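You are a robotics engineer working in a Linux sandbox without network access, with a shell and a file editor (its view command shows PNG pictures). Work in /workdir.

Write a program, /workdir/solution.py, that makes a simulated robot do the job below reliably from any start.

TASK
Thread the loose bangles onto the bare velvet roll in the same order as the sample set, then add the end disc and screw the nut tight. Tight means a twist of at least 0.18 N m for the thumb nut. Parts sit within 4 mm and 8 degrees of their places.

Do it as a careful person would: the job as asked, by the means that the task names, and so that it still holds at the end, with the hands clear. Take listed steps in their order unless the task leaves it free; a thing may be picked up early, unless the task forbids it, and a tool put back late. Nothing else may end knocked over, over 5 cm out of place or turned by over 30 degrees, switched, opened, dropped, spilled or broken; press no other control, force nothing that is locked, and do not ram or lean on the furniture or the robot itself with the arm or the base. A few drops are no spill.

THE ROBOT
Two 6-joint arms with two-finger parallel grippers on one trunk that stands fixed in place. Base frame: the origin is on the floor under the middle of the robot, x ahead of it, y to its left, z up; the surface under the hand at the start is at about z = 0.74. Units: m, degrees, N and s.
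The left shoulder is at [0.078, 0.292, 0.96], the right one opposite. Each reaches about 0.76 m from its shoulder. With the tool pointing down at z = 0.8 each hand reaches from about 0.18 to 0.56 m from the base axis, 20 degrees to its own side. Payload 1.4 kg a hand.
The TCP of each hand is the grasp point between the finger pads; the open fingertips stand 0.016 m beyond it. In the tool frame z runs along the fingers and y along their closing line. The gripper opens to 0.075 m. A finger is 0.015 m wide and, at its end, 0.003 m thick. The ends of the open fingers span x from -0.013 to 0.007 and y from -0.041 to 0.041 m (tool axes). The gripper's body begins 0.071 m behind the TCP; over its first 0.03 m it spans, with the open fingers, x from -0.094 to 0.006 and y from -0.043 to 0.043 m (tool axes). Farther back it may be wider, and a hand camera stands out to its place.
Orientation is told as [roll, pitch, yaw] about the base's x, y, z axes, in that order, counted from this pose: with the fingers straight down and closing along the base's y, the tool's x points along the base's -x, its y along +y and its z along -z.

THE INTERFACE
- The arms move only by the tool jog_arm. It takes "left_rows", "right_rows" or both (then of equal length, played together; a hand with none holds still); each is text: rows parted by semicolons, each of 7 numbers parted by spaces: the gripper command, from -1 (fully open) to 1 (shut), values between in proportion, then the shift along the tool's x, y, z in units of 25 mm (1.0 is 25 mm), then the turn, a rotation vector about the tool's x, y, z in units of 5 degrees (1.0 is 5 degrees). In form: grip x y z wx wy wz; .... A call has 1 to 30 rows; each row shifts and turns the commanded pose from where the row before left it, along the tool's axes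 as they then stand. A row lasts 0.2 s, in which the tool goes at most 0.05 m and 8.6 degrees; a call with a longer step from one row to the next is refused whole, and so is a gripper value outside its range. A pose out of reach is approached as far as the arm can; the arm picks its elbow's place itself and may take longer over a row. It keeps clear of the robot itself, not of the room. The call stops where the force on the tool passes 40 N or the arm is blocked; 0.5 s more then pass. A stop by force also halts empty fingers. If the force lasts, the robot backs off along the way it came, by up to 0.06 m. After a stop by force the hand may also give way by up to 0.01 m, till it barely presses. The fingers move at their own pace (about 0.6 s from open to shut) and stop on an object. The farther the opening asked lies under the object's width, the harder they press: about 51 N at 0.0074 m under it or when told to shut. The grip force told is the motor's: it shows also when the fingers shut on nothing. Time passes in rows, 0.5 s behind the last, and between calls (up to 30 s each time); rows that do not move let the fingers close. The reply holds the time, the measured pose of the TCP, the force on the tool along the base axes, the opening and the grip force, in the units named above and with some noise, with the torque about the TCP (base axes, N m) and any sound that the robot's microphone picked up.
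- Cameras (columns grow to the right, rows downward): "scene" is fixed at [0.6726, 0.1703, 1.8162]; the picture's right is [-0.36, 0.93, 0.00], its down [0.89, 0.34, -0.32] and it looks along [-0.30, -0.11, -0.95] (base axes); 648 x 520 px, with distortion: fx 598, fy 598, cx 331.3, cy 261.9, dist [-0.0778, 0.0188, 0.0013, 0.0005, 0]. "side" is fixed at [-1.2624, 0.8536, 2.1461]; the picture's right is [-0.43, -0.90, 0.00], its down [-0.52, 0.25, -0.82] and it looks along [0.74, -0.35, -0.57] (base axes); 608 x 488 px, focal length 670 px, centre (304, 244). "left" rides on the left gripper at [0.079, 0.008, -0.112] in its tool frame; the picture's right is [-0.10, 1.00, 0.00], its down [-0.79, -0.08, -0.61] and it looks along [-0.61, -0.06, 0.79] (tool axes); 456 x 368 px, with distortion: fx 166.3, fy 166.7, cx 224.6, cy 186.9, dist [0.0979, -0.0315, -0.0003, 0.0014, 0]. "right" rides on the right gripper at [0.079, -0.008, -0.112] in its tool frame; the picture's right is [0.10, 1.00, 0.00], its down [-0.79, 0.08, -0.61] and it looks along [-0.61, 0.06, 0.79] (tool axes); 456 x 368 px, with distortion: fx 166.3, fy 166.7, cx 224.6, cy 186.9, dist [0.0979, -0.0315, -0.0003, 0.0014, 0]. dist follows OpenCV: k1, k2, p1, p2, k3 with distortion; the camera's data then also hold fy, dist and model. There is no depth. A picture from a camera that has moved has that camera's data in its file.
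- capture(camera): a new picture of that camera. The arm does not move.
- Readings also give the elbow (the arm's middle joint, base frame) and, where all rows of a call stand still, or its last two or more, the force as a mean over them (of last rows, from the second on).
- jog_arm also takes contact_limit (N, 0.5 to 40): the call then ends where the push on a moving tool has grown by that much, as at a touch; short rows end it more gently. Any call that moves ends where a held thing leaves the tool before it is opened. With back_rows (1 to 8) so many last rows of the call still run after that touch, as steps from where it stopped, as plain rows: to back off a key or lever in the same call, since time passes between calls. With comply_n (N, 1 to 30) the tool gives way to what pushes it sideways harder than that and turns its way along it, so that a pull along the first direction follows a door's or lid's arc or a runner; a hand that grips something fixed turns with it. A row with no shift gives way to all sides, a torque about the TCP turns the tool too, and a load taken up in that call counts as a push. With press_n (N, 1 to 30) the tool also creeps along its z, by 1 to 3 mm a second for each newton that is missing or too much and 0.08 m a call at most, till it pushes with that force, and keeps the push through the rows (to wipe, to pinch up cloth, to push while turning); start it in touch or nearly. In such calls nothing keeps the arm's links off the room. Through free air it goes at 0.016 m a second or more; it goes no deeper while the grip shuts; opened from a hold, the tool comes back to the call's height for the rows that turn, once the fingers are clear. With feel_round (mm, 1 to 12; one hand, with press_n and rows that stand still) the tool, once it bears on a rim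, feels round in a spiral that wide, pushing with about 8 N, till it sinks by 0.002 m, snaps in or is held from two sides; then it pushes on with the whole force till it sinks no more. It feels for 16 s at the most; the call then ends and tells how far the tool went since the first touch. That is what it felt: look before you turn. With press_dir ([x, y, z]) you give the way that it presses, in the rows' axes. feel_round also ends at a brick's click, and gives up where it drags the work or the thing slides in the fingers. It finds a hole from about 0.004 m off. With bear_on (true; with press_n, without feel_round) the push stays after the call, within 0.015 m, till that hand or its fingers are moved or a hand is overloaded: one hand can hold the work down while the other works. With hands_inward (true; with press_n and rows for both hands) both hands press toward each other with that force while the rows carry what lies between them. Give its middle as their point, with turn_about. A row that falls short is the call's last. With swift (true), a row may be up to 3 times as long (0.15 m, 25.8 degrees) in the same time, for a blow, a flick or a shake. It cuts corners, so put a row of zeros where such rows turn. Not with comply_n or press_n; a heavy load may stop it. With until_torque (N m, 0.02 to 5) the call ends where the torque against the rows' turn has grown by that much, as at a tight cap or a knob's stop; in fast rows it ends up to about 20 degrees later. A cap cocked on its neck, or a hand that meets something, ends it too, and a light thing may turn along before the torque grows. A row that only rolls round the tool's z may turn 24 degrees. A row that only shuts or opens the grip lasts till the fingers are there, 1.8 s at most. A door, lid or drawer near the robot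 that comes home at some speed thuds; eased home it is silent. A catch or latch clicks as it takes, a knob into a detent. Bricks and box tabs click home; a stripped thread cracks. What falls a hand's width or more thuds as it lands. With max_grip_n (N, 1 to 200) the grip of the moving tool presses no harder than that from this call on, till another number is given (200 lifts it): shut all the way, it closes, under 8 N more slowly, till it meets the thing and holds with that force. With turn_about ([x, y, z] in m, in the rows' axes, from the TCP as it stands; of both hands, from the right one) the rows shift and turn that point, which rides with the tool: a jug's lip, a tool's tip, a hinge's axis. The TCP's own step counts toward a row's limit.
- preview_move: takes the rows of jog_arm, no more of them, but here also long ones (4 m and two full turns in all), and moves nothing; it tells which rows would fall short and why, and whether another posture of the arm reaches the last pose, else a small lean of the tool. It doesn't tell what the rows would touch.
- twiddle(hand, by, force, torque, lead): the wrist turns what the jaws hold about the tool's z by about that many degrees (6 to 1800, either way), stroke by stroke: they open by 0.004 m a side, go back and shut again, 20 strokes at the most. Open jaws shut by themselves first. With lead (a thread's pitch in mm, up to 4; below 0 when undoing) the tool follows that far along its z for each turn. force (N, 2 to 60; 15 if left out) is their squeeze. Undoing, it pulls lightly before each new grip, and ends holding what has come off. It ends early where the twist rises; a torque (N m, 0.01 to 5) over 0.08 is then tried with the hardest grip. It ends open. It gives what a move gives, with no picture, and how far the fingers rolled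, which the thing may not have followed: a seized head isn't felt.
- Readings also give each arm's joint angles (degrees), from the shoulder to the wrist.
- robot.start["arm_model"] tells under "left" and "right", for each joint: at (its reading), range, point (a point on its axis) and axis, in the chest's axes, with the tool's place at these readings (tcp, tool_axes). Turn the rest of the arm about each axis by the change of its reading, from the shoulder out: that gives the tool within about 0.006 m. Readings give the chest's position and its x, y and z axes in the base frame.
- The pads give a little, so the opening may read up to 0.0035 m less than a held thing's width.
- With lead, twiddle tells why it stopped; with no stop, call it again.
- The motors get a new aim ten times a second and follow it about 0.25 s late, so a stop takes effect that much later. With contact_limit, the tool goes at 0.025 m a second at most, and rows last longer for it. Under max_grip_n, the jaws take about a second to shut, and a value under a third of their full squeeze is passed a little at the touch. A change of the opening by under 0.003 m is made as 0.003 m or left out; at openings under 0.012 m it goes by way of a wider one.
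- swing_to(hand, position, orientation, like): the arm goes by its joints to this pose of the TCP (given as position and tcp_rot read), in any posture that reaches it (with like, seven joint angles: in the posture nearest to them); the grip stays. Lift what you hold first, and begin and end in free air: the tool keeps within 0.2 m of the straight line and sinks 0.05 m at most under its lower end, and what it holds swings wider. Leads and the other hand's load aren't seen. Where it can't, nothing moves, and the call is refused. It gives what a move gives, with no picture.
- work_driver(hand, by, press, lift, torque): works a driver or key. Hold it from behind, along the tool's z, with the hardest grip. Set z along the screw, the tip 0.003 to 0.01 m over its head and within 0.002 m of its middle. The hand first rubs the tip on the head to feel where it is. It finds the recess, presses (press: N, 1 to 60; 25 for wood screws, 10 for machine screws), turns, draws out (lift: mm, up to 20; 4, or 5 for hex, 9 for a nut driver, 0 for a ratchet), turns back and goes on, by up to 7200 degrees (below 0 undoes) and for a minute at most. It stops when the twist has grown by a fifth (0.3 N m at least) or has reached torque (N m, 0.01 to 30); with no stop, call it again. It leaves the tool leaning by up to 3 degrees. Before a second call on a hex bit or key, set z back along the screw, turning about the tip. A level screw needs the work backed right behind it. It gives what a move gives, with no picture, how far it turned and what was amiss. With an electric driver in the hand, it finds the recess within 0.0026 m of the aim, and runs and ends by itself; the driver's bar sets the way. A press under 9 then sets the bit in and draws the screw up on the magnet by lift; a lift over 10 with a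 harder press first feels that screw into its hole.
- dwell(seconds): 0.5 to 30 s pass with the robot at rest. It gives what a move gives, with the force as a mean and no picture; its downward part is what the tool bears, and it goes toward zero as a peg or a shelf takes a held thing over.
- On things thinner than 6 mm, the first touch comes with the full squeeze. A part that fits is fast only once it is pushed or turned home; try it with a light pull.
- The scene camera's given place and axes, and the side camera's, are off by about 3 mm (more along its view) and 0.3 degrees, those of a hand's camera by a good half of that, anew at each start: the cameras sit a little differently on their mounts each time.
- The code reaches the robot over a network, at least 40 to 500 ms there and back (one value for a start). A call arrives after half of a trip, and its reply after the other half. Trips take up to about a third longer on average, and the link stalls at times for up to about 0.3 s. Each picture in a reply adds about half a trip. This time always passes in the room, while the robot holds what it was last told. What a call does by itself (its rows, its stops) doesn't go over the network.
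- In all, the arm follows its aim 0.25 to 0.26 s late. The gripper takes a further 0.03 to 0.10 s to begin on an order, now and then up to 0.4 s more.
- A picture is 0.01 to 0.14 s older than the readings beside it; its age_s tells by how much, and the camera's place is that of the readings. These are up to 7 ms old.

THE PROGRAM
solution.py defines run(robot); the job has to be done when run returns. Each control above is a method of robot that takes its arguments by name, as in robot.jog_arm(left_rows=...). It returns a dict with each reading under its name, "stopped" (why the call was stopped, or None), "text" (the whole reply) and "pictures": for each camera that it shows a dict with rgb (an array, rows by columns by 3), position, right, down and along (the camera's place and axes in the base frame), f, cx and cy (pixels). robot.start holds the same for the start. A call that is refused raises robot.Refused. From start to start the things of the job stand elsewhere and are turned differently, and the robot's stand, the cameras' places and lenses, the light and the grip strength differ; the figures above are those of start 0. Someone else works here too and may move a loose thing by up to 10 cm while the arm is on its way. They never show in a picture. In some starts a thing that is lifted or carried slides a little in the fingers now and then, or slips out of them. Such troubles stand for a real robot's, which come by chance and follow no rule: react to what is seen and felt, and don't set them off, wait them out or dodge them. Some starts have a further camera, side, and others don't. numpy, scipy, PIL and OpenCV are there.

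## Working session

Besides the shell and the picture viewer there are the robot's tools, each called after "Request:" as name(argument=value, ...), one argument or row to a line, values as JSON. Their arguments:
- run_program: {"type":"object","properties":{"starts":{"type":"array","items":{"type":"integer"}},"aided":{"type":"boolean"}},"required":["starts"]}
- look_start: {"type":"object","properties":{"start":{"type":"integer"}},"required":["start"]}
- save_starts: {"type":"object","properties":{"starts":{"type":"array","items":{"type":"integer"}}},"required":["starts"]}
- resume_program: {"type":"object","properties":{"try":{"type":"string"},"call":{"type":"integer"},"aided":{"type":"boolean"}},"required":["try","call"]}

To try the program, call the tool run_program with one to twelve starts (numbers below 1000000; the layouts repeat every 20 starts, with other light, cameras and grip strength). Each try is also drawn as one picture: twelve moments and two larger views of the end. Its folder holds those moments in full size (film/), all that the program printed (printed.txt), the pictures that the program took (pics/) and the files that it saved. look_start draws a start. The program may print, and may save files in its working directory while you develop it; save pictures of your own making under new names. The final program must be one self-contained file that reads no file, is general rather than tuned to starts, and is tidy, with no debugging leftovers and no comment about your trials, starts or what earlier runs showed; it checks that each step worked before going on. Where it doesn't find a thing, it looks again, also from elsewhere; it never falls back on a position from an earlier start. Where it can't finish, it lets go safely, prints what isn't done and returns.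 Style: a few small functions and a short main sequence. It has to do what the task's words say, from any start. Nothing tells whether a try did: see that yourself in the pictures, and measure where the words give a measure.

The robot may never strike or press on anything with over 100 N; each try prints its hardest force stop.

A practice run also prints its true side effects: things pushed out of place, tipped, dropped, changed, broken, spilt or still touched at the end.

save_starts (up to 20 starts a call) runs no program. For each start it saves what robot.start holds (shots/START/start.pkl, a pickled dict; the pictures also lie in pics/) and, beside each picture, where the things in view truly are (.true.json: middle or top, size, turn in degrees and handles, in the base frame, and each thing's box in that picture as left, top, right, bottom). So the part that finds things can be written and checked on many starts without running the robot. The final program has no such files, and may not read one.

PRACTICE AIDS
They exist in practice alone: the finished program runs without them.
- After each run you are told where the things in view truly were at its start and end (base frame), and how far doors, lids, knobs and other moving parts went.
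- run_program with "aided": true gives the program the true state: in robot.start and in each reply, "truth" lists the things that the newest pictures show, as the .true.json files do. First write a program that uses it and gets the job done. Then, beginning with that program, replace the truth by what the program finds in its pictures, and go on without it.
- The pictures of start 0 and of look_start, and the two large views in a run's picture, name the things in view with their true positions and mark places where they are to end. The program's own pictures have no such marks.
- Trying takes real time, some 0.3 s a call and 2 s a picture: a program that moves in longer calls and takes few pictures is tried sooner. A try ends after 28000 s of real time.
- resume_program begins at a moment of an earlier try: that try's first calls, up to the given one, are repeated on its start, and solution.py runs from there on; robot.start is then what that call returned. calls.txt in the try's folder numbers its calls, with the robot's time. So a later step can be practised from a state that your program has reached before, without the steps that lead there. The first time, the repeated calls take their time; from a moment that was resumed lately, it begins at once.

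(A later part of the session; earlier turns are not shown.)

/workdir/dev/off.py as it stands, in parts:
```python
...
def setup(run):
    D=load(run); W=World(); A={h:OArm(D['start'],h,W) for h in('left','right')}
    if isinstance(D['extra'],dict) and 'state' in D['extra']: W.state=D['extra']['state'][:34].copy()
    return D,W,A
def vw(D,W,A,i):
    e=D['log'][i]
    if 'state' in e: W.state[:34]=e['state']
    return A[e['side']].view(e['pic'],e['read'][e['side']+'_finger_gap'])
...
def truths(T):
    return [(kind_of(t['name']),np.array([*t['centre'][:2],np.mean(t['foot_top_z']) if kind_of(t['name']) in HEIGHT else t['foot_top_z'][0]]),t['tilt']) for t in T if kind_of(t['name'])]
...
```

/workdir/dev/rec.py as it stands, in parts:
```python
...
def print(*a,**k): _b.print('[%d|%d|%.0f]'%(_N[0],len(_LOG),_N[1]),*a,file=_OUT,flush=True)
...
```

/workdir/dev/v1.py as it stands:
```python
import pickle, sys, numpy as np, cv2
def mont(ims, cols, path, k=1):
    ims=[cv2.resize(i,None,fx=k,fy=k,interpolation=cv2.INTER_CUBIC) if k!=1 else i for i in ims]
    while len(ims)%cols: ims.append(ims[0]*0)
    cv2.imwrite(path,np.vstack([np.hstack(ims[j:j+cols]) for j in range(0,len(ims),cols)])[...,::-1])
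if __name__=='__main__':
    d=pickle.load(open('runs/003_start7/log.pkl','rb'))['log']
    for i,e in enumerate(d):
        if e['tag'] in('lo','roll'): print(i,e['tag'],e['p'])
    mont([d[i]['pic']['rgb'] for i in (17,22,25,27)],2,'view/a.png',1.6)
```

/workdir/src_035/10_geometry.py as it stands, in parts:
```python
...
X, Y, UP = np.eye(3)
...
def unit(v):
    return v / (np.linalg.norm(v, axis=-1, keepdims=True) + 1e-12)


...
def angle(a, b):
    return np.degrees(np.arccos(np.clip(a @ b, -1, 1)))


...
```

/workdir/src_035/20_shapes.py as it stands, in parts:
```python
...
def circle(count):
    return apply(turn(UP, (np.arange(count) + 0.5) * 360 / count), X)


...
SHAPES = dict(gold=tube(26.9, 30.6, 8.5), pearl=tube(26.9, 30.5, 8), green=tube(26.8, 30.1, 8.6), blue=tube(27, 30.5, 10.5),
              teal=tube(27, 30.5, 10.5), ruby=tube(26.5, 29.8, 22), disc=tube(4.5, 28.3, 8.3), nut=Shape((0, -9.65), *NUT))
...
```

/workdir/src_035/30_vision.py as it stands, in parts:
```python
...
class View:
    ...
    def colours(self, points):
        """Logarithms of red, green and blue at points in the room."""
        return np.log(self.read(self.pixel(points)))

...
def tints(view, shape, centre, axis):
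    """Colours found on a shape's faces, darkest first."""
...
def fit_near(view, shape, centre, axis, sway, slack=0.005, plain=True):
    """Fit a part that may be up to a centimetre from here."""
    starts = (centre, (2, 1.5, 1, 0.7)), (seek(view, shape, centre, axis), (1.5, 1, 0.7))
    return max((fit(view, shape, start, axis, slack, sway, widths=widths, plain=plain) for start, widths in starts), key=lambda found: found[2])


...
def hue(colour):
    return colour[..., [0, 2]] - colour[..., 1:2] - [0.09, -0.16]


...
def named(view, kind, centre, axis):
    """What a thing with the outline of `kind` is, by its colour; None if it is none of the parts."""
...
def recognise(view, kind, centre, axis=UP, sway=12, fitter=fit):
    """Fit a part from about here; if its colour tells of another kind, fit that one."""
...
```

View /workdir/view/a.png

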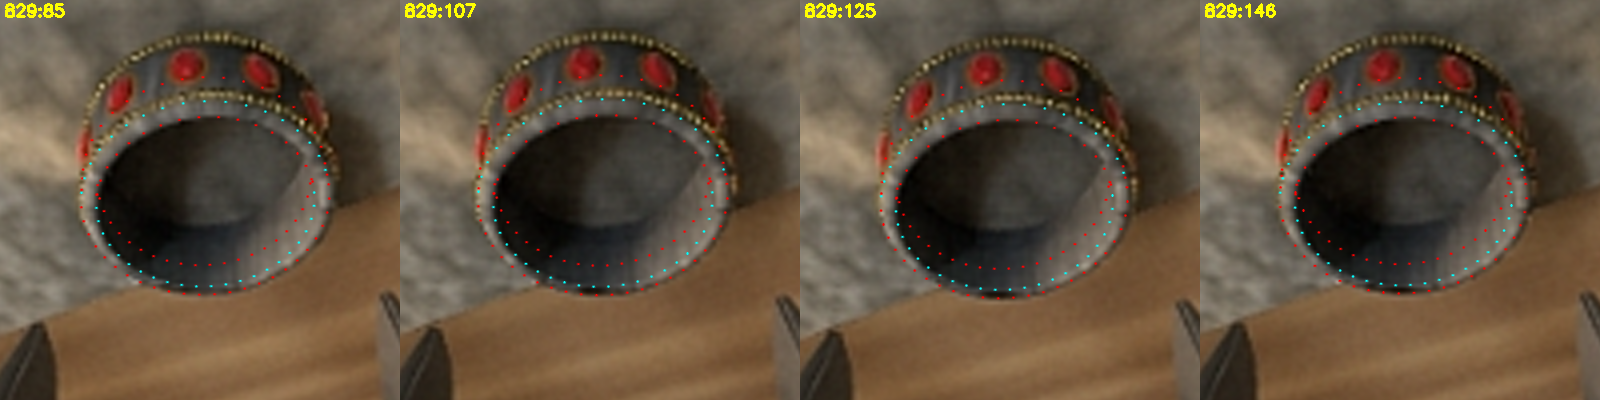

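```bash
cd /workdir && cat src/40_world.py src/60_job.py
```

```text
# ---------------------------------------------------------------- map and self-calibration

# How far an arm's readings may be off: six joint offsets, two sags, the mount, the camera's place and turn.
DOUBT = np.array([0.5, 1, 1, 3.5, 2, 3.5, 0.5, 0.4] + [0.01] * 3 + [0.002] * 3 + [0.2] * 3)
PLAY = np.array([0.06, 0.06, 0.06, 0.1, 0.1, 0.1])  # degrees of backlash


class Thing:
    """A part or a stand on the map; its place is kept in the world's filter."""

    def __init__(self, world, sight):
        self.world, self.slot = world, len(world.state) + np.arange(3)
        self.votes, self.checked = Counter({sight.kind: 0}), False
        self.blocked = []  # closing lines with which it could not be seen or taken
        world.state, world.cover = np.append(world.state, sight.centre), np.pad(world.cover, (0, 3))
        self.put(sight.centre)

    @property
    def kind(self):
        return self.votes.most_common(1)[0][0]

    @property
    def place(self):
        return self.world.state[self.slot]

    @property
    def axis(self):
        return unit(self.tilts) if angle(unit(self.tilts), UP) > 5 else UP

    def put(self, place):
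        """Forget where it was: it lies about here, on the board or the table, or hangs on the roll."""
        loose = self.kind in HEIGHT
        cover = self.world.cover
        cover[self.slot] = cover[:, self.slot] = 0
        cover[self.slot, self.slot] = np.square([0.05, 0.05, 0.007 if loose else 0.0005])
        low = BOARD + (HEIGHT[self.kind] / 2 - 0.002 if loose else 0)
        self.world.state[self.slot] = [*place[:2], place[2] if loose and place[2] > BOARD + 0.1 else low]
        self.tilts = 1e-6 * UP  # weighted sum of the axes seen

    def loosen(self, by):
        """Let the next pictures count for more than the earlier ones."""
        self.world.cover[self.slot, self.slot] += by ** 2
        self.tilts = unit(self.tilts) * 0.1


class World:
    """One Kalman filter for both arms' errors and the places of all things seen."""

    def __init__(self):
        self.state, self.cover = np.zeros(2 * len(DOUBT)), np.diag(np.tile(DOUBT, 2) ** 2)
        self.things, self.stands, self.vacated = [], {}, []
        self.stack, self.parts = (), ()  # the parts on the roll, and all that belong there
        self.caught = None  # a part that hangs aslant on the roll
        self.shifts = itertools.cycle([0, 1, -1])  # each tour of the table looks from other places

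    def screens(self):
        return [(stand(*(self.stack if kind == "roll" else FULL)), thing.place, UP) for kind, thing in self.stands.items()]

    def match(self, sights, reach):
        """Pair sights with the things on the map; what is not on it yet is added."""
        pairs = {}
        for sight in sights:
            def distance(thing):
                return apart(thing.place, sight.centre) * (1 if thing.kind == sight.kind else reach / 0.035)

            thing = min(self.things, key=distance, default=None)
            if thing is None or distance(thing) > reach:
                thing = Thing(self, sight)
                self.things.append(thing)
            pairs.setdefault(thing, sight)
        return pairs

    def take_in(self, view, pairs):
        """Learn from what one picture shows; the nearer a thing, the more its kind and tilt count."""
        points = []
        for thing, sight in pairs.items():
            weight = (sight.quality * 0.3 / np.linalg.norm(sight.centre - view.eye)) ** 3
            thing.votes[sight.kind] += weight
            for height in [0.0, ROLL_TOP] if sight.kind == "roll" else [0.0]:
                points.append((thing, height, view.axes.T @ (sight.centre + height * sight.axis - view.eye)))
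            if sight.kind == thing.kind:
                thing.tilts = thing.tilts + weight * sight.axis
        if points:
            self.update(view.arm, view.q, points)

    def update(self, arm, q, sights):
        """Take in points seen from joint angles `q`: (thing, height above its place, point in the camera's frame)."""
        state = self.state
        self.cover[arm.slot[:6], arm.slot[:6]] += 0.02 ** 2  # the offsets change a little with the posture
        for _ in range(3):
            trials = state[arm.slot] + np.vstack([0 * DOUBT, np.diag(DOUBT * 1e-3)])
            eyes, axes = arm.camera(q, trials)
            H, miss = np.zeros((len(sights), 3, len(state))), np.zeros((len(sights), 3))
            noise = np.zeros((len(sights), 3, len(sights), 3))
            for i, (thing, height, point) in enumerate(sights):
                expected = apply(axes.transpose(0, 2, 1), state[thing.slot] + height * UP - eyes)
                H[i][:, arm.slot] = (expected[1:] - expected[0]).T / (DOUBT * 1e-3)
                H[i][:, thing.slot], miss[i] = axes[0].T, point - expected[0]
                far, depth = np.linalg.norm(point), dict(nut=0.04, pearl=0.025, ruby=0.02, sample=0.03).get(thing.kind, 0.01)
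                own = (0.0003 ** 2 + (0.002 * far) ** 2) * np.eye(3) + depth ** 2 * (1 + (far / 0.25) ** 2) * np.outer(point, point)
                noise[i, :, i] = own * max(1, miss[i] @ np.linalg.solve(own, miss[i]) / 9 if state is not self.state else 1)
            H, noise = H.reshape(-1, len(state)), noise.reshape(miss.size, -1)
            play = H[:, arm.slot[:6]] * PLAY
            gain = np.linalg.solve(H @ self.cover @ H.T + noise + play @ play.T, H @ self.cover).T
            state = self.state + gain @ (miss.ravel() + H @ (state - self.state))
        self.state, self.cover = state, self.cover - gain @ H @ self.cover
        self.cover = (self.cover + self.cover.T) / 2


# ---------------------------------------------------------------- finding things

TOUR = [(0.27, 0.39, 10), (0.45, 0.39, 75), (0.40, 0.39, -40), (0.47, 0.25, -80),
        (0.36, 0.24, 35), (0.27, 0.20, -10), (0.44, 0.08, -95), (0.27, 0.04, -15)]


def tour(arms):
    """Pictures from all over the table."""
    shots, shift = [], next(arms[0].world.shifts)
    for arm in sorted(arms, key=lambda arm: arm.parked):
        for x, y, yaw in TOUR:
            place = np.array([x + 0.02 * shift, arm.out * (y - 0.04 * abs(shift)), TRAVEL])
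            arm.visit(place, tool_axes(arm.out * (yaw + 12 * shift), 0))
            shots.append((arm.picture(), arm))
    return shots


def calibrate(world, shots):
    """Learn the arms' errors from the coloured bangles, which show plainly even in a wrongly placed picture."""
    for view in itertools.starmap(View, shots):
        sights = [sight for sight in loose_parts(view, ["green"]) if sight.kind in HUES and sight.quality > 0.68]
        world.take_in(view, world.match(sights, 0.1))
    world.things.clear()


def map_stands(world, shots):
    for kind in sorted({"roll", "sample"} - set(world.stands)):
        seen = []
        for view in itertools.starmap(View, shots):
            view.screens = []
            sights = [recognise_stand(view, kind, guess) for guess in stand_guesses(view)]
            seen += [(sight, view) for sight in sights if sight.quality > 0.45]
        if seen:
            support = [sum(b.quality - 0.4 for b, _ in seen if apart(a.centre, b.centre) < 0.015) + a.quality for a, _ in seen]
            sight, view = seen[np.argmax(support)]
            world.stands[kind] = Thing(world, sight)
            world.take_in(view, {world.stands[kind]: sight})


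def map_parts(world, shots):
    world.things.clear()
    for view in itertools.starmap(View, shots):
        world.take_in(view, world.match(loose_parts(view), 0.05))
    dbg('map', world)


def survey(arms):
    """Learn the arms' errors, and put the stands and the loose parts on the map."""
    world = arms[0].world
    for _ in range(3):
        shots = tour(arms)
        calibrate(world, shots)
        map_stands(world, shots)
        if len(world.stands) == 2:
            return map_parts(world, shots)
    raise Setback("the roll or the sample set is not in sight")


def side_views(arms, thing):
    """Poses from which a stand shows from the side, the best first."""
    lean, height, back = dict(sample=(32.0, 0.14, 0.085), roll=(28.0, 0.225, 0.07))[thing.kind]
    options = []
    for arm in arms:
        R = tool_axes(heading(thing.place - arm.chain.shoulder) + YAWS, lean)
        p = thing.place + height * UP - back * unit(R[..., 2] * [1, 1, 0])
        values = merit(arm, p, R, rise=0) - hidden(arm, p, R, thing.place + 0.05 * UP, thing) / 4
        options += [(value, arm, *pose) for value, *pose in zip(values, p, R) if value > -50]
    return [option[1:] for option in sorted(options, key=lambda option: -option[0])]


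def find_stand(view, kind):
    """A stand as it shows in this picture; if it has been moved, the map is put right."""
    world = view.arm.world
    thing, other = world.stands[kind], world.stands["roll" if kind == "sample" else "sample"]
    view.screens = [screen for screen in view.screens if (screen[1] != thing.place).any()]
    sight = fit_stand(view, kind, thing.place, world.stack, sway=1)
    if sight.quality < 0.5:
        guesses = [guess for guess in stand_guesses(view) if apart(guess, thing.place) < 0.12 and apart(guess, other.place) > 0.08]
        sight = max([sight] + [fit_stand(view, kind, guess, world.stack) for guess in guesses], key=lambda sight: sight.quality)
    dbg('stand', view, sight, thing)
    if sight.quality < 0.4:
        raise Setback(f"the {kind} does not show")
    if apart(sight.centre, thing.place) > 0.005:
        thing.put(sight.centre)
    return sight


def side_looks(arms, kind, watcher=None):
    """A stand as it shows from one side after another; a hand that is watching it looks first."""
    for rank in [None] * bool(watcher) + [0, 4, 8, 2, 6, 1]:
        with contextlib.suppress(Setback):
            arm = watcher
            if rank is not None:
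                poses = side_views(arms, arms[0].world.stands[kind])
                if not poses:
                    return
                arm, p, R = poses[rank % len(poses)]
                arm.visit(p, R)
            view = arm.look()
            yield view, find_stand(view, kind)


def read_sample(arms):
    """The order of the sample set, once two readings agree."""
    seen = []
    for view, sample in side_looks(arms, "sample"):
        order = read_stack(view, sample)
        dbg('read', view, sample, order)
        if order and order in seen:
            return order
        seen.append(order)
    raise Setback("the sample set cannot be read")


# ---------------------------------------------------------------- taking and carrying parts

BESIDE = 0.0265  # how far from the roll's axis a fingertip passes its side
SQUEEZE = dict(disc=(0.063, 0.054), nut=(0.034, 0.023))


def inspect(arm, thing, R, kind):
    """Hover over what may be a part of this kind, and look at it and its neighbours.

    What does not show from three sides is taken off the map.
    """
    world = arm.world
    arm.visit(holding(thing.kind, thing.place, thing.axis, R) + HOVER * UP, R)
    view = arm.look()
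    own = recognise_close(view, kind, thing.place)
    pairs = world.match(loose_parts(view, known=[own] * bool(apart(own.centre, thing.place) < 0.015)), 0.05)
    for other, sight in pairs.items():
        if apart(other.place, sight.centre) > 0.01:
            other.put(sight.centre)
    thing.loosen(0.003)
    world.take_in(view, pairs)
    thing.checked = thing in pairs
    dbg('inspect', view, pairs.get(thing), thing)
    if not thing.checked:
        thing.blocked.append(R[:, 1])
        if len(thing.blocked) > 2:
            world.things.remove(thing)
    return thing.checked and pairs[thing].kind == thing.kind == kind


def candidates(world, kind):
    """Parts taken to be of this kind; else those of which the map has more than the set needs."""
    surplus = Counter(thing.kind for thing in world.things) + Counter(world.stack) - Counter(world.parts)
    return ([thing for thing in world.things if thing.kind == kind]
            or [thing for thing in world.things if surplus[thing.kind] and not thing.checked])


def find_part(arms, kind):
    """A part of this kind, seen from close by; where the map has none, the table is searched anew."""
    world = arms[0].world
    for search in (False, True):
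        if search:
            map_parts(world, tour(arms))
        for _ in range(9):
            plans = [(*plan_pick(arms, thing), thing) for thing in candidates(world, kind)]
            plans = [plan for plan in plans if plan[0] > -50]
            if not plans:
                break
            _, arm, R, thing = max(plans, key=lambda plan: plan[0] + 10 * min(plan[3].votes[kind], 0.3) - 25 * len(plan[3].blocked))
            if inspect(arm, thing, R, kind):
                return thing
    raise Setback(f"no {kind} part is found within reach")


def track(arm, thing):
    """Put the map right by a close look at a part; did it show?"""
    view = arm.look()
    sight = Sight(thing.kind, *fit_near(view, SHAPES[thing.kind], thing.place, thing.axis, 1 if thing.kind == "nut" else 3))
    dbg('track', view, sight, thing)
    if sight.quality > 0.35 and apart(sight.centre, thing.place) < 0.01:
        thing.loosen(0.001)
        arm.world.take_in(view, {thing: sight})
        return True


def pick(arms, thing):
    """Take a part from outside with a light grip, and lift it; returns the arm that holds it."""
    world, kind = thing.world, thing.kind
    value, arm, R = plan_pick(arms, thing)
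    if value < -50:
        raise Setback(f"the {kind} part is out of reach")
    tilt = frame(thing.axis).T @ R
    thing.blocked.append(R[:, 1])
    arm.visit(holding(kind, thing.place, thing.axis, R) + HOVER * UP, R)
    for rise, within in ((0.012, 0.004), (0.003, 0.0015)):
        R = frame(thing.axis) @ tilt
        arm.settle(holding(kind, thing.place, thing.axis, R) + (HEIGHT[kind] + rise) * UP, R, within)
        if not track(arm, thing):
            raise Setback(f"the {kind} part is not where it was")
    for _ in range(2):
        p, R = arm.true(arm.q)
        arm.sink(max(0, (p - holding(kind, thing.place, thing.axis, R))[2]))
    track(arm, thing)
    dbg('grip', arm, thing)
    p, R = arm.true(arm.q)
    if np.linalg.norm((p - holding(kind, thing.place, thing.axis, R)) * [0.7, 0.7, 1]) > 0.005:
        raise Setback(f"the hand does not get to the {kind} part")
    arm.held = Held(kind, R.T @ (thing.place - p) * [1, 0, 1], np.degrees(np.arcsin(-R[:, 0] @ thing.axis)))
    arm.grip(*SQUEEZE.get(kind, (0.0655, 0.0618, 0.0582)))
    world.vacated += [thing.place] * (thing in world.things)
    arm.slide(HOVER * UP)
    see_held(arm, arm.look())
    world.things = [other for other in world.things if other is not thing]
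    return arm


def held_part(arm, shift=0.0, tip=0.0):
    """Shape, middle and axis of the part in the hand; a bangle gives in the grip."""
    (p, R), (kind, centre, lean) = arm.true(arm.q), arm.held
    shape = SHAPES[kind].squeezed(R[:, 1], min(1, arm.reply["finger_gap"] / 0.062) if kind in BANGLES else 1)
< truncated lines 326-428 >
...w = arm.look()
        middle = see_held(arm, view)
        view.screens.append(held_part(arm))
        own = roll_top(view, first)
        first, top = first or own, own.centre + ROLL_TOP * own.axis
        sure = not watched
        across = part = other = None
        if watched:
            across, other, part = see_across(arm, top - bias, first_across)
            first_across, sure = first_across or other, min(own.quality, other.quality, part.quality) > 0.3
            if sure:
                mine, theirs = sureness(view, top), sureness(across, top)
                bias = np.linalg.solve(mine + theirs, theirs @ (part.centre - other.centre - ROLL_TOP * other.axis - middle + top))
        miss = middle - top + bias
        dbg('lower', view, own, miss, middle - top, across, other, part, arm)
        if own.quality < 0.3 or np.hypot(*miss[:2]) > 0.03:
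            raise Setback(f"the roll is not under the {arm.held.kind} part")
        yield miss, sure


def centre_over(arm, yaw):
    """Bring the part in the hand onto the roll's axis; returns how high it is over the roll's foot.

    The other hand watches from the side, except for the nut, which the fingers hide from there.
    """
    kind, centre, lean = arm.held
    R, height = tool_axes(yaw, lean), poised(kind) - ROLL_TOP
    p = arm.world.stands["roll"].place + poised(kind) * UP - R @ centre
    arm.visit(p + HOVER * UP, R)
    if kind != "nut":
        value, *pose = plan_watch(arm, p, R)
        dbg('watch', value, yaw, heading(pose[1][:, 2]), apart(pose[0], p))
        if value < -50:
            raise Setback("the other hand cannot watch the roll")
        arm.other.visit(*pose, alone=False)
    for step, (miss, sure) in zip(range(10), offsets(arm, kind != "nut")):
        if abs(arm.held.lean - lean) > 12:
            raise Setback(f"the {kind} part has turned in the fingers")
        misses = np.hypot(*(miss - SHIFT)[:2]) / 0.0006, abs(miss[2] - height) / (0.003 + 0.0001 * step ** 2), angle(held_part(arm)[2], UP) / 4
        if (sure or step > 4) and max(misses) < 1 + step / 10:
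            return ROLL_TOP + miss[2]
        (here, axes), R = arm.true(arm.q), tool_axes(yaw, arm.held.lean)
        goal = here + (axes - R) @ arm.held.centre - miss + height * UP + SHIFT
        if step:
            arm.settle(goal, R, 0.0005)
        else:
            arm.settle(goal + 0.008 * UP, R, 0.002)
    raise Setback(f"the {kind} part cannot be centred over the roll")


def fetch(arms, kind):
    """Get a part into a hand that can bring it onto the roll; returns that arm and its yaw there."""
    world = arms[0].world
    roll = world.stands["roll"]
    for _ in range(3):
        caught, world.caught = world.caught, None
        arm = pick(arms, caught or find_part(arms, kind))
        value, yaw = plan_carry(arm, roll.place + poised(kind) * UP, arm.held.lean, roll)
        if value > -50 and -14 < arm.held.lean < 38:
            return arm, yaw
        set_down(arm)
    raise Setback(f"no hand can bring the {kind} part to the roll")


def put_bangle(arm, yaw):
    """Bring a bangle round the roll's bevel, from where it slides down; any touch would tip it in the fingers."""
    centre_over(arm, yaw)
    dbg('sunk', arm, 0)


def put_disc(arm, yaw):
    """Lower the disc over the stud onto the roll."""
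    for _ in range(3):
        centre_over(arm, yaw)
        sunk = arm.sink(0.024)
        dbg('sunk', arm, sunk)
        if sunk > 0.014:
            return
    raise Setback("the disc does not go over the stud")


def put_nut(arm, yaw):
    """Set the nut on the stud, where it centres itself."""
    sunk = arm.sink(centre_over(arm, yaw) - NUT_SET + 0.001)
    dbg('sunk', arm, sunk)


def note_caught(view, sight):
    """Note a part that hangs aslant on the roll, to be taken again."""
    world = view.arm.world
    world.caught = Thing(world, sight)
    world.take_in(view, {world.caught: sight})


def nudge_down(arms, bangle, roll, deeper):
    """Press down the high side of a bangle that hangs on the roll, with a fingertip that follows the bevel outward."""
    kind, foot = bangle.kind, arms[0].world.stands["roll"].place
    value, arm, R = plan_nudge(arms, foot + ROLL_TOP * UP, unit(bangle.axis * [1, 1, 0]))
    dbg('nudge', value, arm.side, angle(R[:, 1], unit(bangle.axis * [1, 1, 0])), angle(R[:, 2], -UP), angle(bangle.axis, UP))
    if value < -50:
        raise Setback("the top of the roll is out of reach")
    hanging, high = (bangle.centre - roll.centre) @ frame(roll.axis), -R[:, 1] * np.sign(R[:, 1] @ bangle.axis)
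    shift = (BESIDE - OPEN / 2) * high - arm.aside * R[:, 1]
    arm.visit(standing(foot + (ROLL_TOP + HOVER) * UP + shift, R), R)
    for rise in (0.012, 0.004):
        view = arm.look()
        view.screens.append((SHAPES[kind], foot + hanging, bangle.axis))
        roll = roll_top(view, None)
        view.screens = [(stand(), roll.centre, roll.axis)]
        bangle = Sight(kind, *fit(view, SHAPES[kind], roll.centre + frame(roll.axis) @ hanging, bangle.axis, slack=0.003, sway=3))
        ray = roll.centre + hanging[2] * roll.axis - view.eye  # the roll's axis lies this way; the bangle tells better how far
        foot = view.eye + ray * (bangle.centre - view.eye)[2] / ray[2] - hanging[2] * UP
        crest = bangle.centre - foot + 0.028 * unit(high - (high @ bangle.axis) * bangle.axis) + 0.45 * HEIGHT[kind] * bangle.axis
        dbg('crest', view, roll, bangle, crest @ high, crest[2], arm, foot)
        arm.settle(standing(foot + (crest[2] + rise) * UP + shift, R), R, 0.0009, 0.3)
    radii = np.arange(BESIDE, np.clip(crest @ high - 0.0055, 0.005, 0.021), -0.0015)[::-1]
    heights = np.maximum(np.linspace(crest[2] + 0.002, 0.149, len(radii)), np.interp(radii, [0.019, BESIDE], [0.1615, 0.149])) - deeper
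    gaps = OPEN - 2 * (BESIDE - radii)
    arm.grip(gaps[0] + 0.004, gaps[0])
    for arm.gap, depth in zip([*gaps, OPEN], -np.diff([crest[2] + 0.004, *heights, 0.137])):
        arm.sink(depth)
        dbg('spread', arm, foot, high, depth)
    dbg('spread', arm, foot, high, None)
    let_go(arm)


def bangle_is_on(arms, kind, watcher):
    """Has the bangle come down onto the stack? If it hangs on the roll's top, it is helped down."""
    for tried, deeper in enumerate([0.0015, 0.003, 0, 0.0045] * 2 + [None]):
        for view, roll in itertools.islice(side_looks(arms, "roll", watcher), 3):
            gain, bangle = stack_gain(view, roll, arms[0].world.stack, kind), on_top([(view, roll)], kind)
            dbg('caught', view, roll, bangle, kind, gain)
            hangs = angle(bangle.axis, roll.axis) > 9 and bangle.quality > 0.5 + gain / 4
            if gain > 0.04 and (not hangs or tried > 3):
                return True
            if hangs:
                break
        else:
            return False
        if deeper is None:
            return note_caught(view, bangle)
        watcher = None
        with retrying(arms):
            nudge_down(arms, bangle, roll, deeper)


def disc_is_on(arms, kind, watcher):
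    """Does the disc lie on the roll's top?"""
    for view, roll in itertools.islice(side_looks(arms, "roll", watcher), 3):
        disc = on_top([(view, roll)], kind)
        dbg('cap', view, roll, disc)
        if disc.quality > 0.45 and angle(disc.axis, roll.axis) < 8 and (disc.centre - roll.centre) @ roll.axis < 0.171:
            return True


def nut_is_on(arms, *_):
    """Does the nut sit upright on the stud, as seen from two sides?"""
    for _ in range(3):
        with retrying(arms):
            nut, looks = arms[0].world.stands["roll"].place + NUT_SET * UP, []
            _, arm, axes = plan_strokes(arms, nut)
            for R in axes[[-1, 0]]:
                arm.visit(holding("nut", nut, UP, R) + 0.025 * UP, R)
                view = arm.look()
                looks.append((view, find_stand(view, "roll")))
            roll, sight = looks[-1][1], on_top(looks, "nut")
            dbg('cap', view, roll, sight)
            return sight.quality > 0.5 and (angle(sight.axis, roll.axis) < 12 or note_caught(view, sight))


def free_hands(arms):
    """After a setback: lay down what a hand still holds, and open it."""
    for arm in arms:
        for _ in range(2):
            with contextlib.suppress(Setback):
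                if arm.held:
                    set_down(arm)
        arm.grip(OPEN)
        arm.held = None


@contextlib.contextmanager
def retrying(arms):
    """A setback ends the step, and leaves the hands ready for another try."""
    try:
        yield
    except Setback as reason:
        print(f"{reason}; trying again")
        free_hands(arms)


def add(arms, kind):
    """Put one part on the roll, and see that it is there."""
    world = arms[0].world
    put, is_on = dict(disc=(put_disc, disc_is_on), nut=(put_nut, nut_is_on)).get(kind, (put_bangle, bangle_is_on))
    for _ in range(9):
        at_roll, watcher = bool(world.caught), None
        with retrying(arms):
            arm, yaw = fetch(arms, kind)
            at_roll = True
            put(arm, yaw)
            let_go(arm)
            watcher = None if arm.other.parked else arm.other
        if at_roll and is_on(arms, kind, watcher):
            world.stack += (kind,)
            return
    raise Setback(f"the {kind} part does not get onto the roll")


# ---------------------------------------------------------------- screwing the nut tight

class Strokes:
    """The strokes by which one hand turns the nut, and what they have taught about the arm."""

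    def __init__(self, arms):
        self.home = arms[0].world.stands["roll"].place
        value, self.arm, self.axes = plan_strokes(arms, self.home + NUT_HOME * UP)
        dbg('strokes', value, self.arm.side, len(self.axes), np.degrees(np.arcsin(-self.axes[0, 2, 0])))
        if value < -50:
            raise Setback("the nut is out of reach")
        self.lags = np.zeros((len(self.axes), 3)) + self.arm.lag[2] * UP  # by how much the aim leads the hand at each step
        self.share = (len(self.axes) - 1) * STEP / 360  # of a full turn, in one stroke
        self.idle, self.free = [], []  # the forces read with an empty hand, and the twists while the nut ran freely

    def places(self):
        """Where the tool stands at each step."""
        view = self.arm.look()
        roll = find_stand(view, "roll")
        nut = roll.centre + (NUT_HOME + 0.002) * roll.axis
        dbg('stroke', view, roll, nut)
        return holding("nut", nut, UP, self.axes) - self.arm.aside * self.axes[..., 1]

    def rehearse(self):
        """A stroke in the air over the nut, to learn how the hand trails its aim and what the joints' friction feels like."""
        arm, places, self.idle = self.arm, self.places() + 0.016 * UP, []
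        arm.settle(places[0], self.axes[0])
        for p, R, lag in zip(places, self.axes, self.lags):
            arm.follow([arm.angles(p + lag, R)])
            here, tool = arm.true(arm.q)
            lag += 0.8 * (p + R @ GRIP - here - tool @ GRIP).clip(-0.008, 0.008)
            self.idle.append(arm.reply["force"])
            dbg('twist', arm, p, R, 0)
        dbg('nut', arm)
        arm.follow(arm.angles(places, self.axes)[::-1])

    def turn(self):
        """One clockwise stroke; has the twist risen well above the free run's?

        The roll stands loose: it is pressed onto the board, and the hand learns to give way where it pushes sideways.
        """
        arm, places = self.arm, self.places()
        arm.settle(places[0], self.axes[0], 0.0015, 0.5)
        press = -0.11 * apart(places[0], arm.chain.shoulder) ** 2 * (UP + 0.2 * unit((places[0] - arm.chain.shoulder) * [1, 1, 0]))
        arm.grip(*SQUEEZE["nut"])
        if arm.reply["finger_gap"] < arm.gap + 0.0017:
            raise Setback("the nut is not between the fingers")
        twists, rises = [], [0]
        for i, (p, R, lag, idle) in enumerate(zip(places, self.axes, self.lags, self.idle)):
            arm.follow([arm.angles(p + lag + press, R)])
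            lag[:2] += 0.0004 * np.subtract(arm.reply["force"], idle)[:2].clip(-3, 3)
            twists.append(arm.reply["torque"][2])
            rises.append(twists[i] - np.median([run[i] for run in self.free[-5:]]) if len(self.free) > 2 else 0)
            dbg('twist', arm, p, R, idle)
            tight = rises[-1] > 0.26 or min(rises[-2:]) > 0.14
            if tight:
                break
        else:
            self.free.append(twists)
        dbg('nut', arm, max(rises))
        arm.follow([arm.angles(p + lag, R)])
        arm.grip(0.05)
        arm.follow(arm.angles(places + 0.004 * UP, self.axes)[i::-1])
        return tight

    def screw_down(self):
        """Turn till the twist has risen in two of the last three strokes."""
        arm, risen = self.arm, []
        arm.visit(holding("nut", arm.world.stands["roll"].place + NUT_SET * UP, UP, self.axes[0]) + 0.025 * UP, self.axes[0])
        arm.grip(0.05)
        for _ in range(0 if self.idle else 3):
            self.rehearse()
        while sum(risen[-3:]) < 2:
            if len(risen) * self.share > 10:
                raise Setback("the nut does not come tight")
            risen.append(self.turn())
        dbg('tight', self)


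def tighten(arms):
    """Turn the nut till it is down on the disc and tight; if it comes off the stud, it is put on again."""
    world, strokes, turns = arms[0].world, None, 0
    for _ in range(5):
        if not strokes or apart(strokes.home, world.stands["roll"].place) > 0.025:
            strokes = Strokes(arms)
        before, tight = len(strokes.free), False
        with retrying(arms):
            strokes.screw_down()
            tight = True
        turns += (len(strokes.free) - before) * strokes.share
        if tight and turns > 3:
            return
        if not 2 < turns < 10 and not nut_is_on(arms):
            world.stack, turns = world.stack[:-1], 0
            add(arms, "nut")
    raise Setback("the nut does not come tight")


# ---------------------------------------------------------------- the job

def start_up(arms):
    """Lift both hands away from whatever stands before them, and park them."""
    for arm in arms:
        if arm.true(arm.q)[0][2] < TRAVEL - 0.01:
            arm.slide([-0.025, 0, 0.03])
        arm.park()


def run(robot):
    world = World()
    arms = [Arm(robot, side, world) for side in ("left", "right")]
    arms[0].other, arms[1].other = arms[::-1]
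    try:
        start_up(arms)
        survey(arms)
        world.parts = read_sample(arms) + ("disc", "nut")
        for kind in world.parts:
            dbg('=====', kind)
            add(arms, kind)
        tighten(arms)
        print("The set is threaded and the nut is tight.")
    except (Setback, robot.Refused) as reason:
        print(f"Not finished: {reason}. On the roll: {', '.join(world.stack) or 'nothing'}; the nut is not tight.")
        free_hands(arms)
    for arm in arms:
        with contextlib.suppress(Setback):
            arm.park()
```

```bash
cd /workdir && cat dev/off.py dev/b8.py dev/bench.py && cat src/20_shapes.py && grep -n "inspect" runs/035_start829/out.txt | tail -8 | cut -c1-260
```

```text
import pickle,sys,glob,time
for f in ('10_geometry','20_shapes','30_vision','40_world'): exec(open(f'/workdir/src/{f}.py').read())
sys.path.insert(0,'/workdir/dev')
from v1 import mont
np.set_printoptions(precision=4,suppress=True,linewidth=220)
exec(open('/workdir/src/50_arm.py').read())
class _R:
    def __init__(s,start): s.start=start
class OArm(Arm):
    def __init__(s,start,side,world): super().__init__(_R(start),side,world)
    def view(s,pic,gap=.075):
        v=View(dict(pic,gap=gap),s); return v
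def setup(run):
    D=load(run); W=World(); A={h:OArm(D['start'],h,W) for h in('left','right')}
    if isinstance(D['extra'],dict) and 'state' in D['extra']: W.state=D['extra']['state'][:34].copy()
    return D,W,A
def vw(D,W,A,i):
    e=D['log'][i]
    if 'state' in e: W.state[:34]=e['state']
    return A[e['side']].view(e['pic'],e['read'][e['side']+'_finger_gap'])
def load(run): return pickle.load(open(f'/workdir/runs/{run}/log.pkl','rb'))
def kind_of(name):
    for k in list(HEIGHT)+['sample','roll']:
        if k in name: return k
def truths(T):
    return [(kind_of(t['name']),np.array([*t['centre'][:2],np.mean(t['foot_top_z']) if kind_of(t['name']) in HEIGHT else t['foot_top_z'][0]]),t['tilt']) for t in T if kind_of(t['name'])]
def draw(v,items,k=2,box=None):
    im=cv2.resize((v.rgb-12).astype(np.uint8),None,fx=k,fy=k,interpolation=cv2.INTER_CUBIC)
    for shape,c,ax,txt in items:
        P,T,W,sh=edges(v,shape,c,ax)
        if len(P):
            for (x,y),w in zip((v.pixel(c+P)+.5)*k-.5,W): cv2.circle(im,(int(x*16),int(y*16)),10 if k<5 else 24,(255,0,0) if w>.5 else (0,255,255),-1,cv2.LINE_AA,4)
        x,y=np.int32((v.pixel(c)+.5)*k).clip(-999,9999); cv2.putText(im,txt,(int(x)+8,int(y)),0,.5,(255,255,0),1,cv2.LINE_AA)
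    return im if box is None else im[int(box[2]*k):int(box[3]*k),int(box[0]*k):int(box[1]*k)]
def hue0(c): return c[0]-c[1],c[2]-c[1]
from bench import *
from collections import defaultdict
for kind in sys.argv[1:]:
    M=defaultdict(Counter); t0=time.time(); k=0; bad=[]
    R=[(r,v) for r,v in rows(kind,('inspect',)) if r['true'][2]<.8 and r['tilt']<30]
    for n,(r,v) in enumerate(R):
        if kind in('blue','green','teal') and n%3: continue
        g=r['true']+np.random.default_rng(n).normal(0,.002,3); k+=1
        for want in {kind,'gold','ruby','pearl'}:
            s=recognise_tilted(v,want,g,fit_near); name=s.kind if s.quality>.45 else None; M[want][name]+=1
            if name not in(kind,None) or want==kind and (name is None or abs(angle(s.axis,UP)-r['tilt'])>6 or np.linalg.norm(s.centre-r['true'])>.007): bad.append('%s %s>%s q%.2f t%.0f/%d d%.0f'%(r['name'],want,s.kind,s.quality,angle(s.axis,UP),r['tilt'],np.linalg.norm(s.centre-r['true'])*1000))
    print(kind,k,{w:dict(c) for w,c in M.items()},'%.0fs'%(time.time()-t0)); print('    ','; '.join(bad))
from off import *
import off
def dbg(*a): pass
_C={}
def rows(kind,tags=('inspect','track','held')):
    starts,out=pickle.load(open(f'/workdir/dev/set_{kind}.pkl','rb'))
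    for r in out:
        if r['tag'] not in tags: continue
        if r['run'] not in _C:
            W=World(); _C[r['run']]=W,{h:OArm(starts[r['run']],h,W) for h in('left','right')}
        W,A=_C[r['run']]; e=r['e']; W.stands={}; W.stack=e['stack']; W.state=e['state'].copy(); W.cover=W.cover[:34,:34]
        for k,p in e['stands'].items(): W.stands[k]=Thing(W,Sight(k,p,UP,1)); W.state[W.stands[k].slot]=p
        r['name']='%s_%s:%d'%(r['run'][:3],r['run'][-3:],r['i'])
        yield r,A[e['side']].view(e['pic'],e['read'][e['side']+'_finger_gap'])
def crop(v,items,c,s=45,k=3,txt=''):
    cx,cy=v.pixel(c).clip(s,[456-s,368-s]).astype(int); im=draw(v,[(*i,'') for i in items],k,(cx-s,cx+s,cy-s,cy+s)).copy(); cv2.putText(im,txt,(3,13),0,.42,(255,255,0),1,cv2.LINE_AA); return im


# ---------------------------------------------------------------- shapes of the parts

BOARD = 0.751  # height of the board that the work stands on
PLATFORM = np.array([0.16, 0.44, 0.852])  # upper front corner of the robot's platform
BASE_TOP, ROLL_TOP, STUD_TOP = 0.016, 0.161, 0.180  # above the roll's foot
NUT_SET, NUT_HOME = 0.189, 0.182  # the nut's middle when just set on the stud, and when screwed down
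HEIGHT = dict(gold=0.010, pearl=0.010, green=0.010, blue=0.012, teal=0.012, ruby=0.024, disc=0.010, nut=0.020)
BANGLES = list(HEIGHT)[:6]


@functools.cache
def circle(count):
    return apply(turn(UP, (np.arange(count) + 0.5) * 360 / count), X)


def frame(axis):
    x = unit(np.cross(Y, axis))
    return np.column_stack([x, np.cross(axis, x), axis])


class Shape:
    """A turned solid, given by the corners (radius, height; mm) of its section, counter-clockwise."""

    def __init__(self, *corners):
        self.corner = np.array(corners) / 1000
        self.edge = np.roll(self.corner, -1, axis=0) - self.corner
        self.normal = unit(self.edge[:, ::-1] * [1, -1])
        self.section = np.zeros((2400, 600), np.uint8)  # 0.1 mm cells, from 30 mm below the origin
        cv2.fillPoly(self.section, [np.int32((self.corner + [0, 0.03]) * 1e4)], 1)
        self.section = cv2.erode(self.section, np.ones((7, 7)))
        self.squeeze = np.eye(3)

    def squeezed(self, way, share):
        """This solid narrowed to a share of its width along a direction in the room."""
        shape = copy.copy(self)
        shape.squeeze = np.eye(3) + (share - 1) * np.outer(way, way)
        return shape

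    def hides(self, points, eye):
        """Which points have this solid between them and the eye, all in the solid's frame."""
        way, (wide, high) = unit(eye - points), self.corner.max(0)
        level = np.hypot(way[:, 0], way[:, 1]) + 1e-6
        nearest = -(points * way)[:, :2].sum(1) / level ** 2
        enter = np.maximum(nearest - wide / level, 0.001)
        leave = np.minimum(nearest + wide / level, (high - points[:, 2]) / np.maximum(way[:, 2], 1e-6))
        ray = points[:, None] + np.linspace(enter, np.maximum(enter, leave), 40, axis=1)[..., None] * way[:, None]
        r, z = np.int32(np.hypot(ray[..., 0], ray[..., 1]) * 1e4), np.int32((ray[..., 2] + 0.03) * 1e4)
        return self.section[z.clip(0, 2399), r.clip(0, 599)].any(1)

    def facing(self, around, eye):
        """For each face and direction round the axis: does it face the eye?"""
        return self.normal[:, :1] * (around @ eye) + self.normal[:, 1:] * eye[2] > (self.normal * self.corner).sum(1)[:, None]

    def outline(self, eye):
        """Points, tangents (with the solid on their left) and weights of the edges seen from the eye."""
        parts = []
        for i, ((r, z), (dr, dz), (nr, nz)) in enumerate(zip(self.corner, self.edge, self.normal)):
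            if r > 0:
                around = circle(int(16 + 900 * r))
                before, after = 1 * self.facing(around, eye)[[i - 1, i]]
                crease = 0.4 * (self.normal[i - 1] @ self.normal[i] < 0.7)
                parts.append((around * r + z * UP, np.cross(UP, around) * (2 * after - 1)[:, None],
                              np.array([0, 1, crease])[before + after]))
            graze = (nr * r + nz * (z - eye[2])) / (nr * np.hypot(*eye[:2]) + 1e-12)
            if r + dr > 0 and abs(graze) < 1:
                count = int(1 + abs(dz) / (0.0015 + 0.1 * r))
                t = ((np.arange(count) + 0.5) / count)[:, None]
                for side in (1, -1):
                    way = turn(UP, heading(eye) + side * np.degrees(np.arccos(graze))) @ X
                    parts.append((way * (r + dr * t) + UP * (z + dz * t), side * (way * dr + UP * dz) + 0 * t, np.ones(count)))
        points, tangents, weights = (np.concatenate(part) for part in zip(*parts))
        seen = (weights > 0) & ~self.hides(points, eye)
        return points[seen], unit(tangents[seen]), weights[seen]

    def surface(self, eye):
        """Points on the faces seen from the eye."""
        around, middle = circle(32), self.corner + self.edge / 2
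        points = middle[:, :1, None] * around + middle[:, 1:, None] * UP
        sight = unit(eye - points)
        square = self.normal[:, :1] * (sight * around).sum(-1) + self.normal[:, 1:] * sight[..., 2]
        points = points[(square * np.linalg.norm(self.edge, axis=1)[:, None] > 0.002) & (middle[:, :1] > 0)]
        return points[~self.hides(points, eye)]


def tube(inner, outer, height):
    return Shape((inner, -height / 2), (outer, -height / 2), (outer, height / 2), (inner, height / 2))


NUT = [(13.5, -9.65), (13.5, 2.9), (12.1, 4.8), (8.7, 7.7), (0, 9.65)]
SHAPES = dict(gold=tube(26.9, 30.6, 8.5), pearl=tube(26.9, 30.5, 8), green=tube(26.8, 30.1, 8.6), blue=tube(27, 30.5, 10.5),
              teal=tube(27, 30.5, 10.5), ruby=tube(26.5, 29.8, 22), disc=tube(4.5, 28.3, 8.3), nut=Shape((0, -9.65), *NUT))


def poised(kind):
    """The height over the roll's foot at which a part is centred: a bangle round the bevel, the others just over the stud."""
    return ROLL_TOP + HEIGHT[kind] / 2 - 0.0045 if kind in BANGLES else STUD_TOP + HEIGHT[kind] / 2 + 0.004


def stack_top(parts):
    """Where these bangles end on a roll, above its foot."""
    return 0.021 + sum(HEIGHT[kind] for kind in parts if kind in BANGLES)


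@functools.cache
def stand(*parts):
    """A roll on its base with these parts on it."""
    top = 1000 * stack_top(parts)
    corners = [(0, 0), (55, 0), (54.7, 16)] + ([(30.4, 16), (30.4, top)] if top > 25 else [(25.8, 16)])
    if top < 145 or "disc" not in parts:
        corners += [(25.8, top)] * (top > 25) + [(25.8, 150)] * (top < 149) + [(17, 161)]
    corners += [(29, 162.5), (29, 171)] * ("disc" in parts)
    if "nut" in parts:
        return Shape(*corners, *((r, z + 1000 * NUT_HOME) for r, z in NUT))
    return Shape(*corners, (3.6, corners[-1][1]), (3.6, 179), (0, 179))


FINGER_SHAPE = Shape((0, -2), (9, -2), (24, 60), (0, 60))  # wraps a finger, from its tip up
FULL = ("gold",) * 13 + ("disc", "nut")  # any finished set has this outline
135:[902|249|2492] inspect right pearl [ 0.365 -0.093  0.755] tilt 30 none T(-59.5 -71.4 -44.8) tilt 0 
136:[909|250|2527] inspect left pearl [ 0.366 -0.094  0.755] tilt 30 none T(-59.4 -71.5 -44.8) tilt 0 
139:[969|267|2688] inspect left pearl [0.504 0.132 0.76 ] tilt 0 pearl q0.55 d (+0.0 -0.2 +0.4) tilt 0 T(+79.5 +154.1 -40.1) tilt 0 
140:[975|268|2715] inspect right pearl [ 0.394 -0.399  0.752] tilt 11 pearl q0.73 d (-0.3 +0.1 +0.3) tilt 11 T(-1.8 -0.8 +1.6) tilt 11 
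141:[980|269|2734] inspect right nut [ 0.301 -0.113  0.759] tilt 0 none T(-27.7 -43.7 -2.4) tilt 0 
142:[984|270|2751] inspect right nut [ 0.328 -0.071  0.76 ] tilt 0 nut q0.85 d (-0.7 -0.8 +0.4) tilt 0 T(-0.6 -2.4 -0.9) tilt 0 
143:[989|271|2770] inspect right nut [ 0.301 -0.113  0.759] tilt 0 none T(-27.6 -43.5 -2.4) tilt 0 
144:[994|272|2788] inspect right nut [ 0.301 -0.112  0.759] tilt 0 none T(-27.5 -43.5 -2.5) tilt 0 
```

```bash
cd /workdir && cat > dev/r1.py <<'EOF'
from off import *
def dbg(*a): pass
D,W,A=setup('035_start829')
for i in (85,107):
    v=vw(D,W,A,i); v.screens=[]
    g=np.array([0.504,0.135,0.761])
    print(np.linalg.norm(v.eye-g))
    for ax,sw in [(UP,.3),(UP,12)]+[(a,12) for a in unit(UP+.3*circle(5))]:
        c,a,q=fit_near(v,SHAPES['ruby'],g,ax,sw,slack=.02)
        col=tints(v,SHAPES['ruby'],c,a); dark, light = np.median(col[:len(col) // 2 + 1], axis=0), np.median(col[len(col) // 2:], axis=0)
        ground = np.median(v.colours(c + circle(16) * 0.045), axis=0)
        c2,a2,q2=fit_near(v,SHAPES['ruby'],g,ax,sw,slack=.02,plain=False)
        print(c,'%.0f'%angle(a,UP),'q%.2f'%q,'q2 %.2f'%q2,c2,named(v,'ruby',c,a),'l-g %.2f d-g %.2f'%((light-ground).mean(),(dark-ground).mean()),(hue(col) > [0.5, -0.15]).all(1).sum(),len(col), recognise(v,'ruby',g,ax,sw,fit_near)[::3])
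print([ (k,c,t) for k,c,t in truths(D['start']['truth']) if k=='ruby'])
EOF
python3 dev/r1.py; python3 dev/b8.py ruby pearl gold disc
```

```text
0.1759564041382727
[0.5042 0.1345 0.7603] 0 q0.54 q2 0.66 [0.5054 0.1344 0.7588] pearl l-g 0.15 d-g -0.57 3 61 ('pearl', np.float64(0.5785393586226826))
[0.5059 0.1335 0.7591] 3 q0.51 q2 0.66 [0.5051 0.1345 0.759 ] pearl l-g 0.09 d-g -0.44 3 61 ('pearl', np.float64(0.5840464808616406))
[0.506  0.1357 0.7592] 7 q0.49 q2 0.63 [0.5063 0.1345 0.7577] ruby l-g -0.11 d-g -0.80 3 61 ('ruby', np.float64(0.491064482437491))
[0.5061 0.1323 0.7621] 11 q0.48 q2 0.50 [0.5083 0.1339 0.755 ] pearl l-g 0.10 d-g -0.28 1 60 ('pearl', np.float64(0.5150645470250826))
[0.5093 0.1321 0.7536] 13 q0.45 q2 0.54 [0.508  0.1335 0.7547] pearl l-g 0.06 d-g -0.53 3 59 ('pearl', np.float64(0.5076662445173913))
[0.5059 0.1339 0.7587] 2 q0.55 q2 0.66 [0.5053 0.1345 0.7588] pearl l-g 0.11 d-g -0.52 3 60 ('pearl', np.float64(0.5807739227590457))
[0.5054 0.1344 0.7595] 1 q0.52 q2 0.65 [0.5054 0.1345 0.7587] pearl l-g 0.09 d-g -0.53 3 61 ('pearl', np.float64(0.5829365080547201))
0.17537501188326743
[0.5032 0.1341 0.7593] 0 q0.55 q2 0.64 [0.5052 0.1337 0.7567] pearl l-g 0.13 d-g -0.62 3 61 ('pearl', np.float64(0.5608526610886861))
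[0.5046 0.1332 0.7579] 2 q0.57 q2 0.63 [0.5058 0.1337 0.756 ] pearl l-g 0.11 d-g -0.55 3 61 ('pearl', np.float64(0.5665204539002031))
[0.505  0.1354 0.7583] 6 q0.51 q2 0.61 [0.5062 0.1339 0.7557] pearl l-g -0.10 d-g -0.83 3 60 ('pearl', np.float64(0.5586931834431027))
[0.5069 0.1338 0.7557] 12 q0.39 q2 0.49 [0.507  0.1338 0.7546] pearl l-g -0.03 d-g -0.71 3 60 ('pearl', np.float64(0.521667817397104))
[0.5048 0.1333 0.7707] 23 q0.43 q2 0.53 [0.5087 0.1334 0.7521] pearl l-g 0.13 d-g -0.09 0 57 ('pearl', np.float64(0.507228659448227))
[0.505  0.1342 0.7577] 2 q0.47 q2 0.63 [0.5055 0.1337 0.7563] pearl l-g 0.07 d-g -0.66 3 61 ('pearl', np.float64(0.5685554793001119))
[0.5026 0.1356 0.7618] 5 q0.43 q2 0.63 [0.506  0.1337 0.7558] pearl l-g -0.08 d-g -0.78 1 61 ('pearl', np.float64(0.5605617751858462))
[('ruby', array([0.503, 0.138, 0.763]), 0)]
ruby 24 {'ruby': {None: 3, 'ruby': 20, 'pearl': 1}, 'gold': {None: 2, 'ruby': 22}, 'pearl': {'ruby': 23, None: 1}} 36s
     030_601:237 ruby>ruby q0.37 t0/20 d3; 030_608:215 ruby>pearl q0.54 t14/16 d12; 032_800:83 ruby>ruby q0.43 t0/20 d5; 032_801:89 ruby>ruby q0.43 t0/21 d4; 032_806:107 ruby>ruby q0.48 t0/16 d8; 032_810:83 ruby>ruby q0.70 t1/0 d10; 032_810:100 ruby>ruby q0.63 t0/0 d10
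pearl 51 {'ruby': {'pearl': 50, 'ruby': 1}, 'gold': {'pearl': 51}, 'pearl': {'pearl': 51}} 106s
     030_616:234 pearl>pearl q0.59 t4/13 d3; 031_709:16 ruby>ruby q0.62 t7/0 d32
gold 81 {'ruby': {None: 4, 'gold': 73, 'ruby': 3, 'disc': 1}, 'gold': {None: 4, 'gold': 76, 'disc': 1}, 'pearl': {None: 5, 'gold': 76}} 143s
     030_601:18 gold>gold q0.35 t0/0 d3; 030_601:21 gold>pearl q0.39 t0/0 d3; 030_601:28 gold>disc q0.49 t15/0 d10; 030_601:29 gold>gold q0.50 t0/0 d9; 030_601:53 gold>gold q0.38 t0/0 d1; 032_803:18 ruby>ruby q0.60 t0/0 d12; 032_804:198 ruby>ruby q0.54 t6/0 d8; 032_805:203 gold>ruby q0.38 t0/0 d10; 032_811:18 ruby>ruby q0.57 t0/0 d13; 032_811:195 ruby>disc q0.51 t4/0 d11
disc 14 {'disc': {'disc': 14}, 'ruby': {'disc': 14}, 'gold': {'disc': 14}, 'pearl': {'disc': 14}} 33s
     
```

```bash
cd /workdir && ls -la dev/set_*.pkl && grep -l "set_" dev/*.py | head -20 && cat dev/mkset.py 2>/dev/null | head -40
```

```text
-rw-r--r-- 1 agent agent 162087556 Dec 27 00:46 dev/set_blue.pkl
-rw-r--r-- 1 agent agent  57902235 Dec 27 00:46 dev/set_disc.pkl
-rw-r--r-- 1 agent agent 261217434 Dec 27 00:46 dev/set_gold.pkl
-rw-r--r-- 1 agent agent 207607581 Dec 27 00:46 dev/set_green.pkl
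-rw-r--r-- 1 agent agent  69035492 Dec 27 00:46 dev/set_nut.pkl
-rw-r--r-- 1 agent agent 220764846 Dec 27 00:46 dev/set_pearl.pkl
-rw-r--r-- 1 agent agent  86730652 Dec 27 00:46 dev/set_ruby.pkl
-rw-r--r-- 1 agent agent 235425538 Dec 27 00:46 dev/set_teal.pkl
dev/b10.py
dev/b9.py
dev/bench.py
dev/lib1.py
dev/lib2.py
dev/off.py
dev/rec.py
dev/tk.py
dev/vis.py
"""collect close views of loose/held parts with approximate truth in the map frame -> dev/set.pkl"""
from off import *
import os
out=[]; starts={}
for d in sorted(sum([glob.glob(f'/workdir/runs/{p}*') for p in sys.argv[1:]],[])):
    run=os.path.basename(d)
    try: D,W,A=setup(run)
    except Exception as ex: print(run,ex); continue
    starts[run]={k:v for k,v in D['start'].items() if k!='pictures'}; starts[run]['pictures']={h:{k:v for k,v in D['start']['pictures'][h].items() if k!='rgb'} for h in('left','right')}
    offs=[]; rows=[]
    for i,e in enumerate(D['log']):
        N=e['note']
        for tag in('inspect','track','held'):
            s=N.get(tag)
            if not s or not e['truth'] or 'state' not in e: continue
            T=[t for t in truths(e['truth']) if t[0] in HEIGHT and np.linalg.norm(t[1]-s[1])<.035]
            if not T: continue
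            t=min(T,key=lambda t:np.linalg.norm(t[1]-s[1])-.02*(t[0]==s[0]))
            if s[0] in('blue','green','teal') and s[3]>.68 and t[0]==s[0] and s[1][2]<.83: offs.append((s[1],s[1]-t[1],e['side'],i))
            rows.append(dict(run=run,i=i,tag=tag,sight=s,kind=t[0],true=t[1],tilt=t[2],e={k:e[k] for k in('pic','side','read','state','stack','stands')},items=N.get('items')))
    for r in rows:
        if not offs: continue
        w=np.array([(1+3*(h==r['e']['side']))/(.03+apart(p,r['true']))**2 for p,o,h,i in offs]); r['true']=r['true']+w@np.array([o for p,o,h,i in offs])/w.sum(); out.append(r)
    print(run,len(rows),len(offs))
pickle.dump((starts,out),open('/workdir/dev/set.pkl','wb'))
from collections import Counter
print(Counter((r['kind'],r['tag']) for r in out))
```

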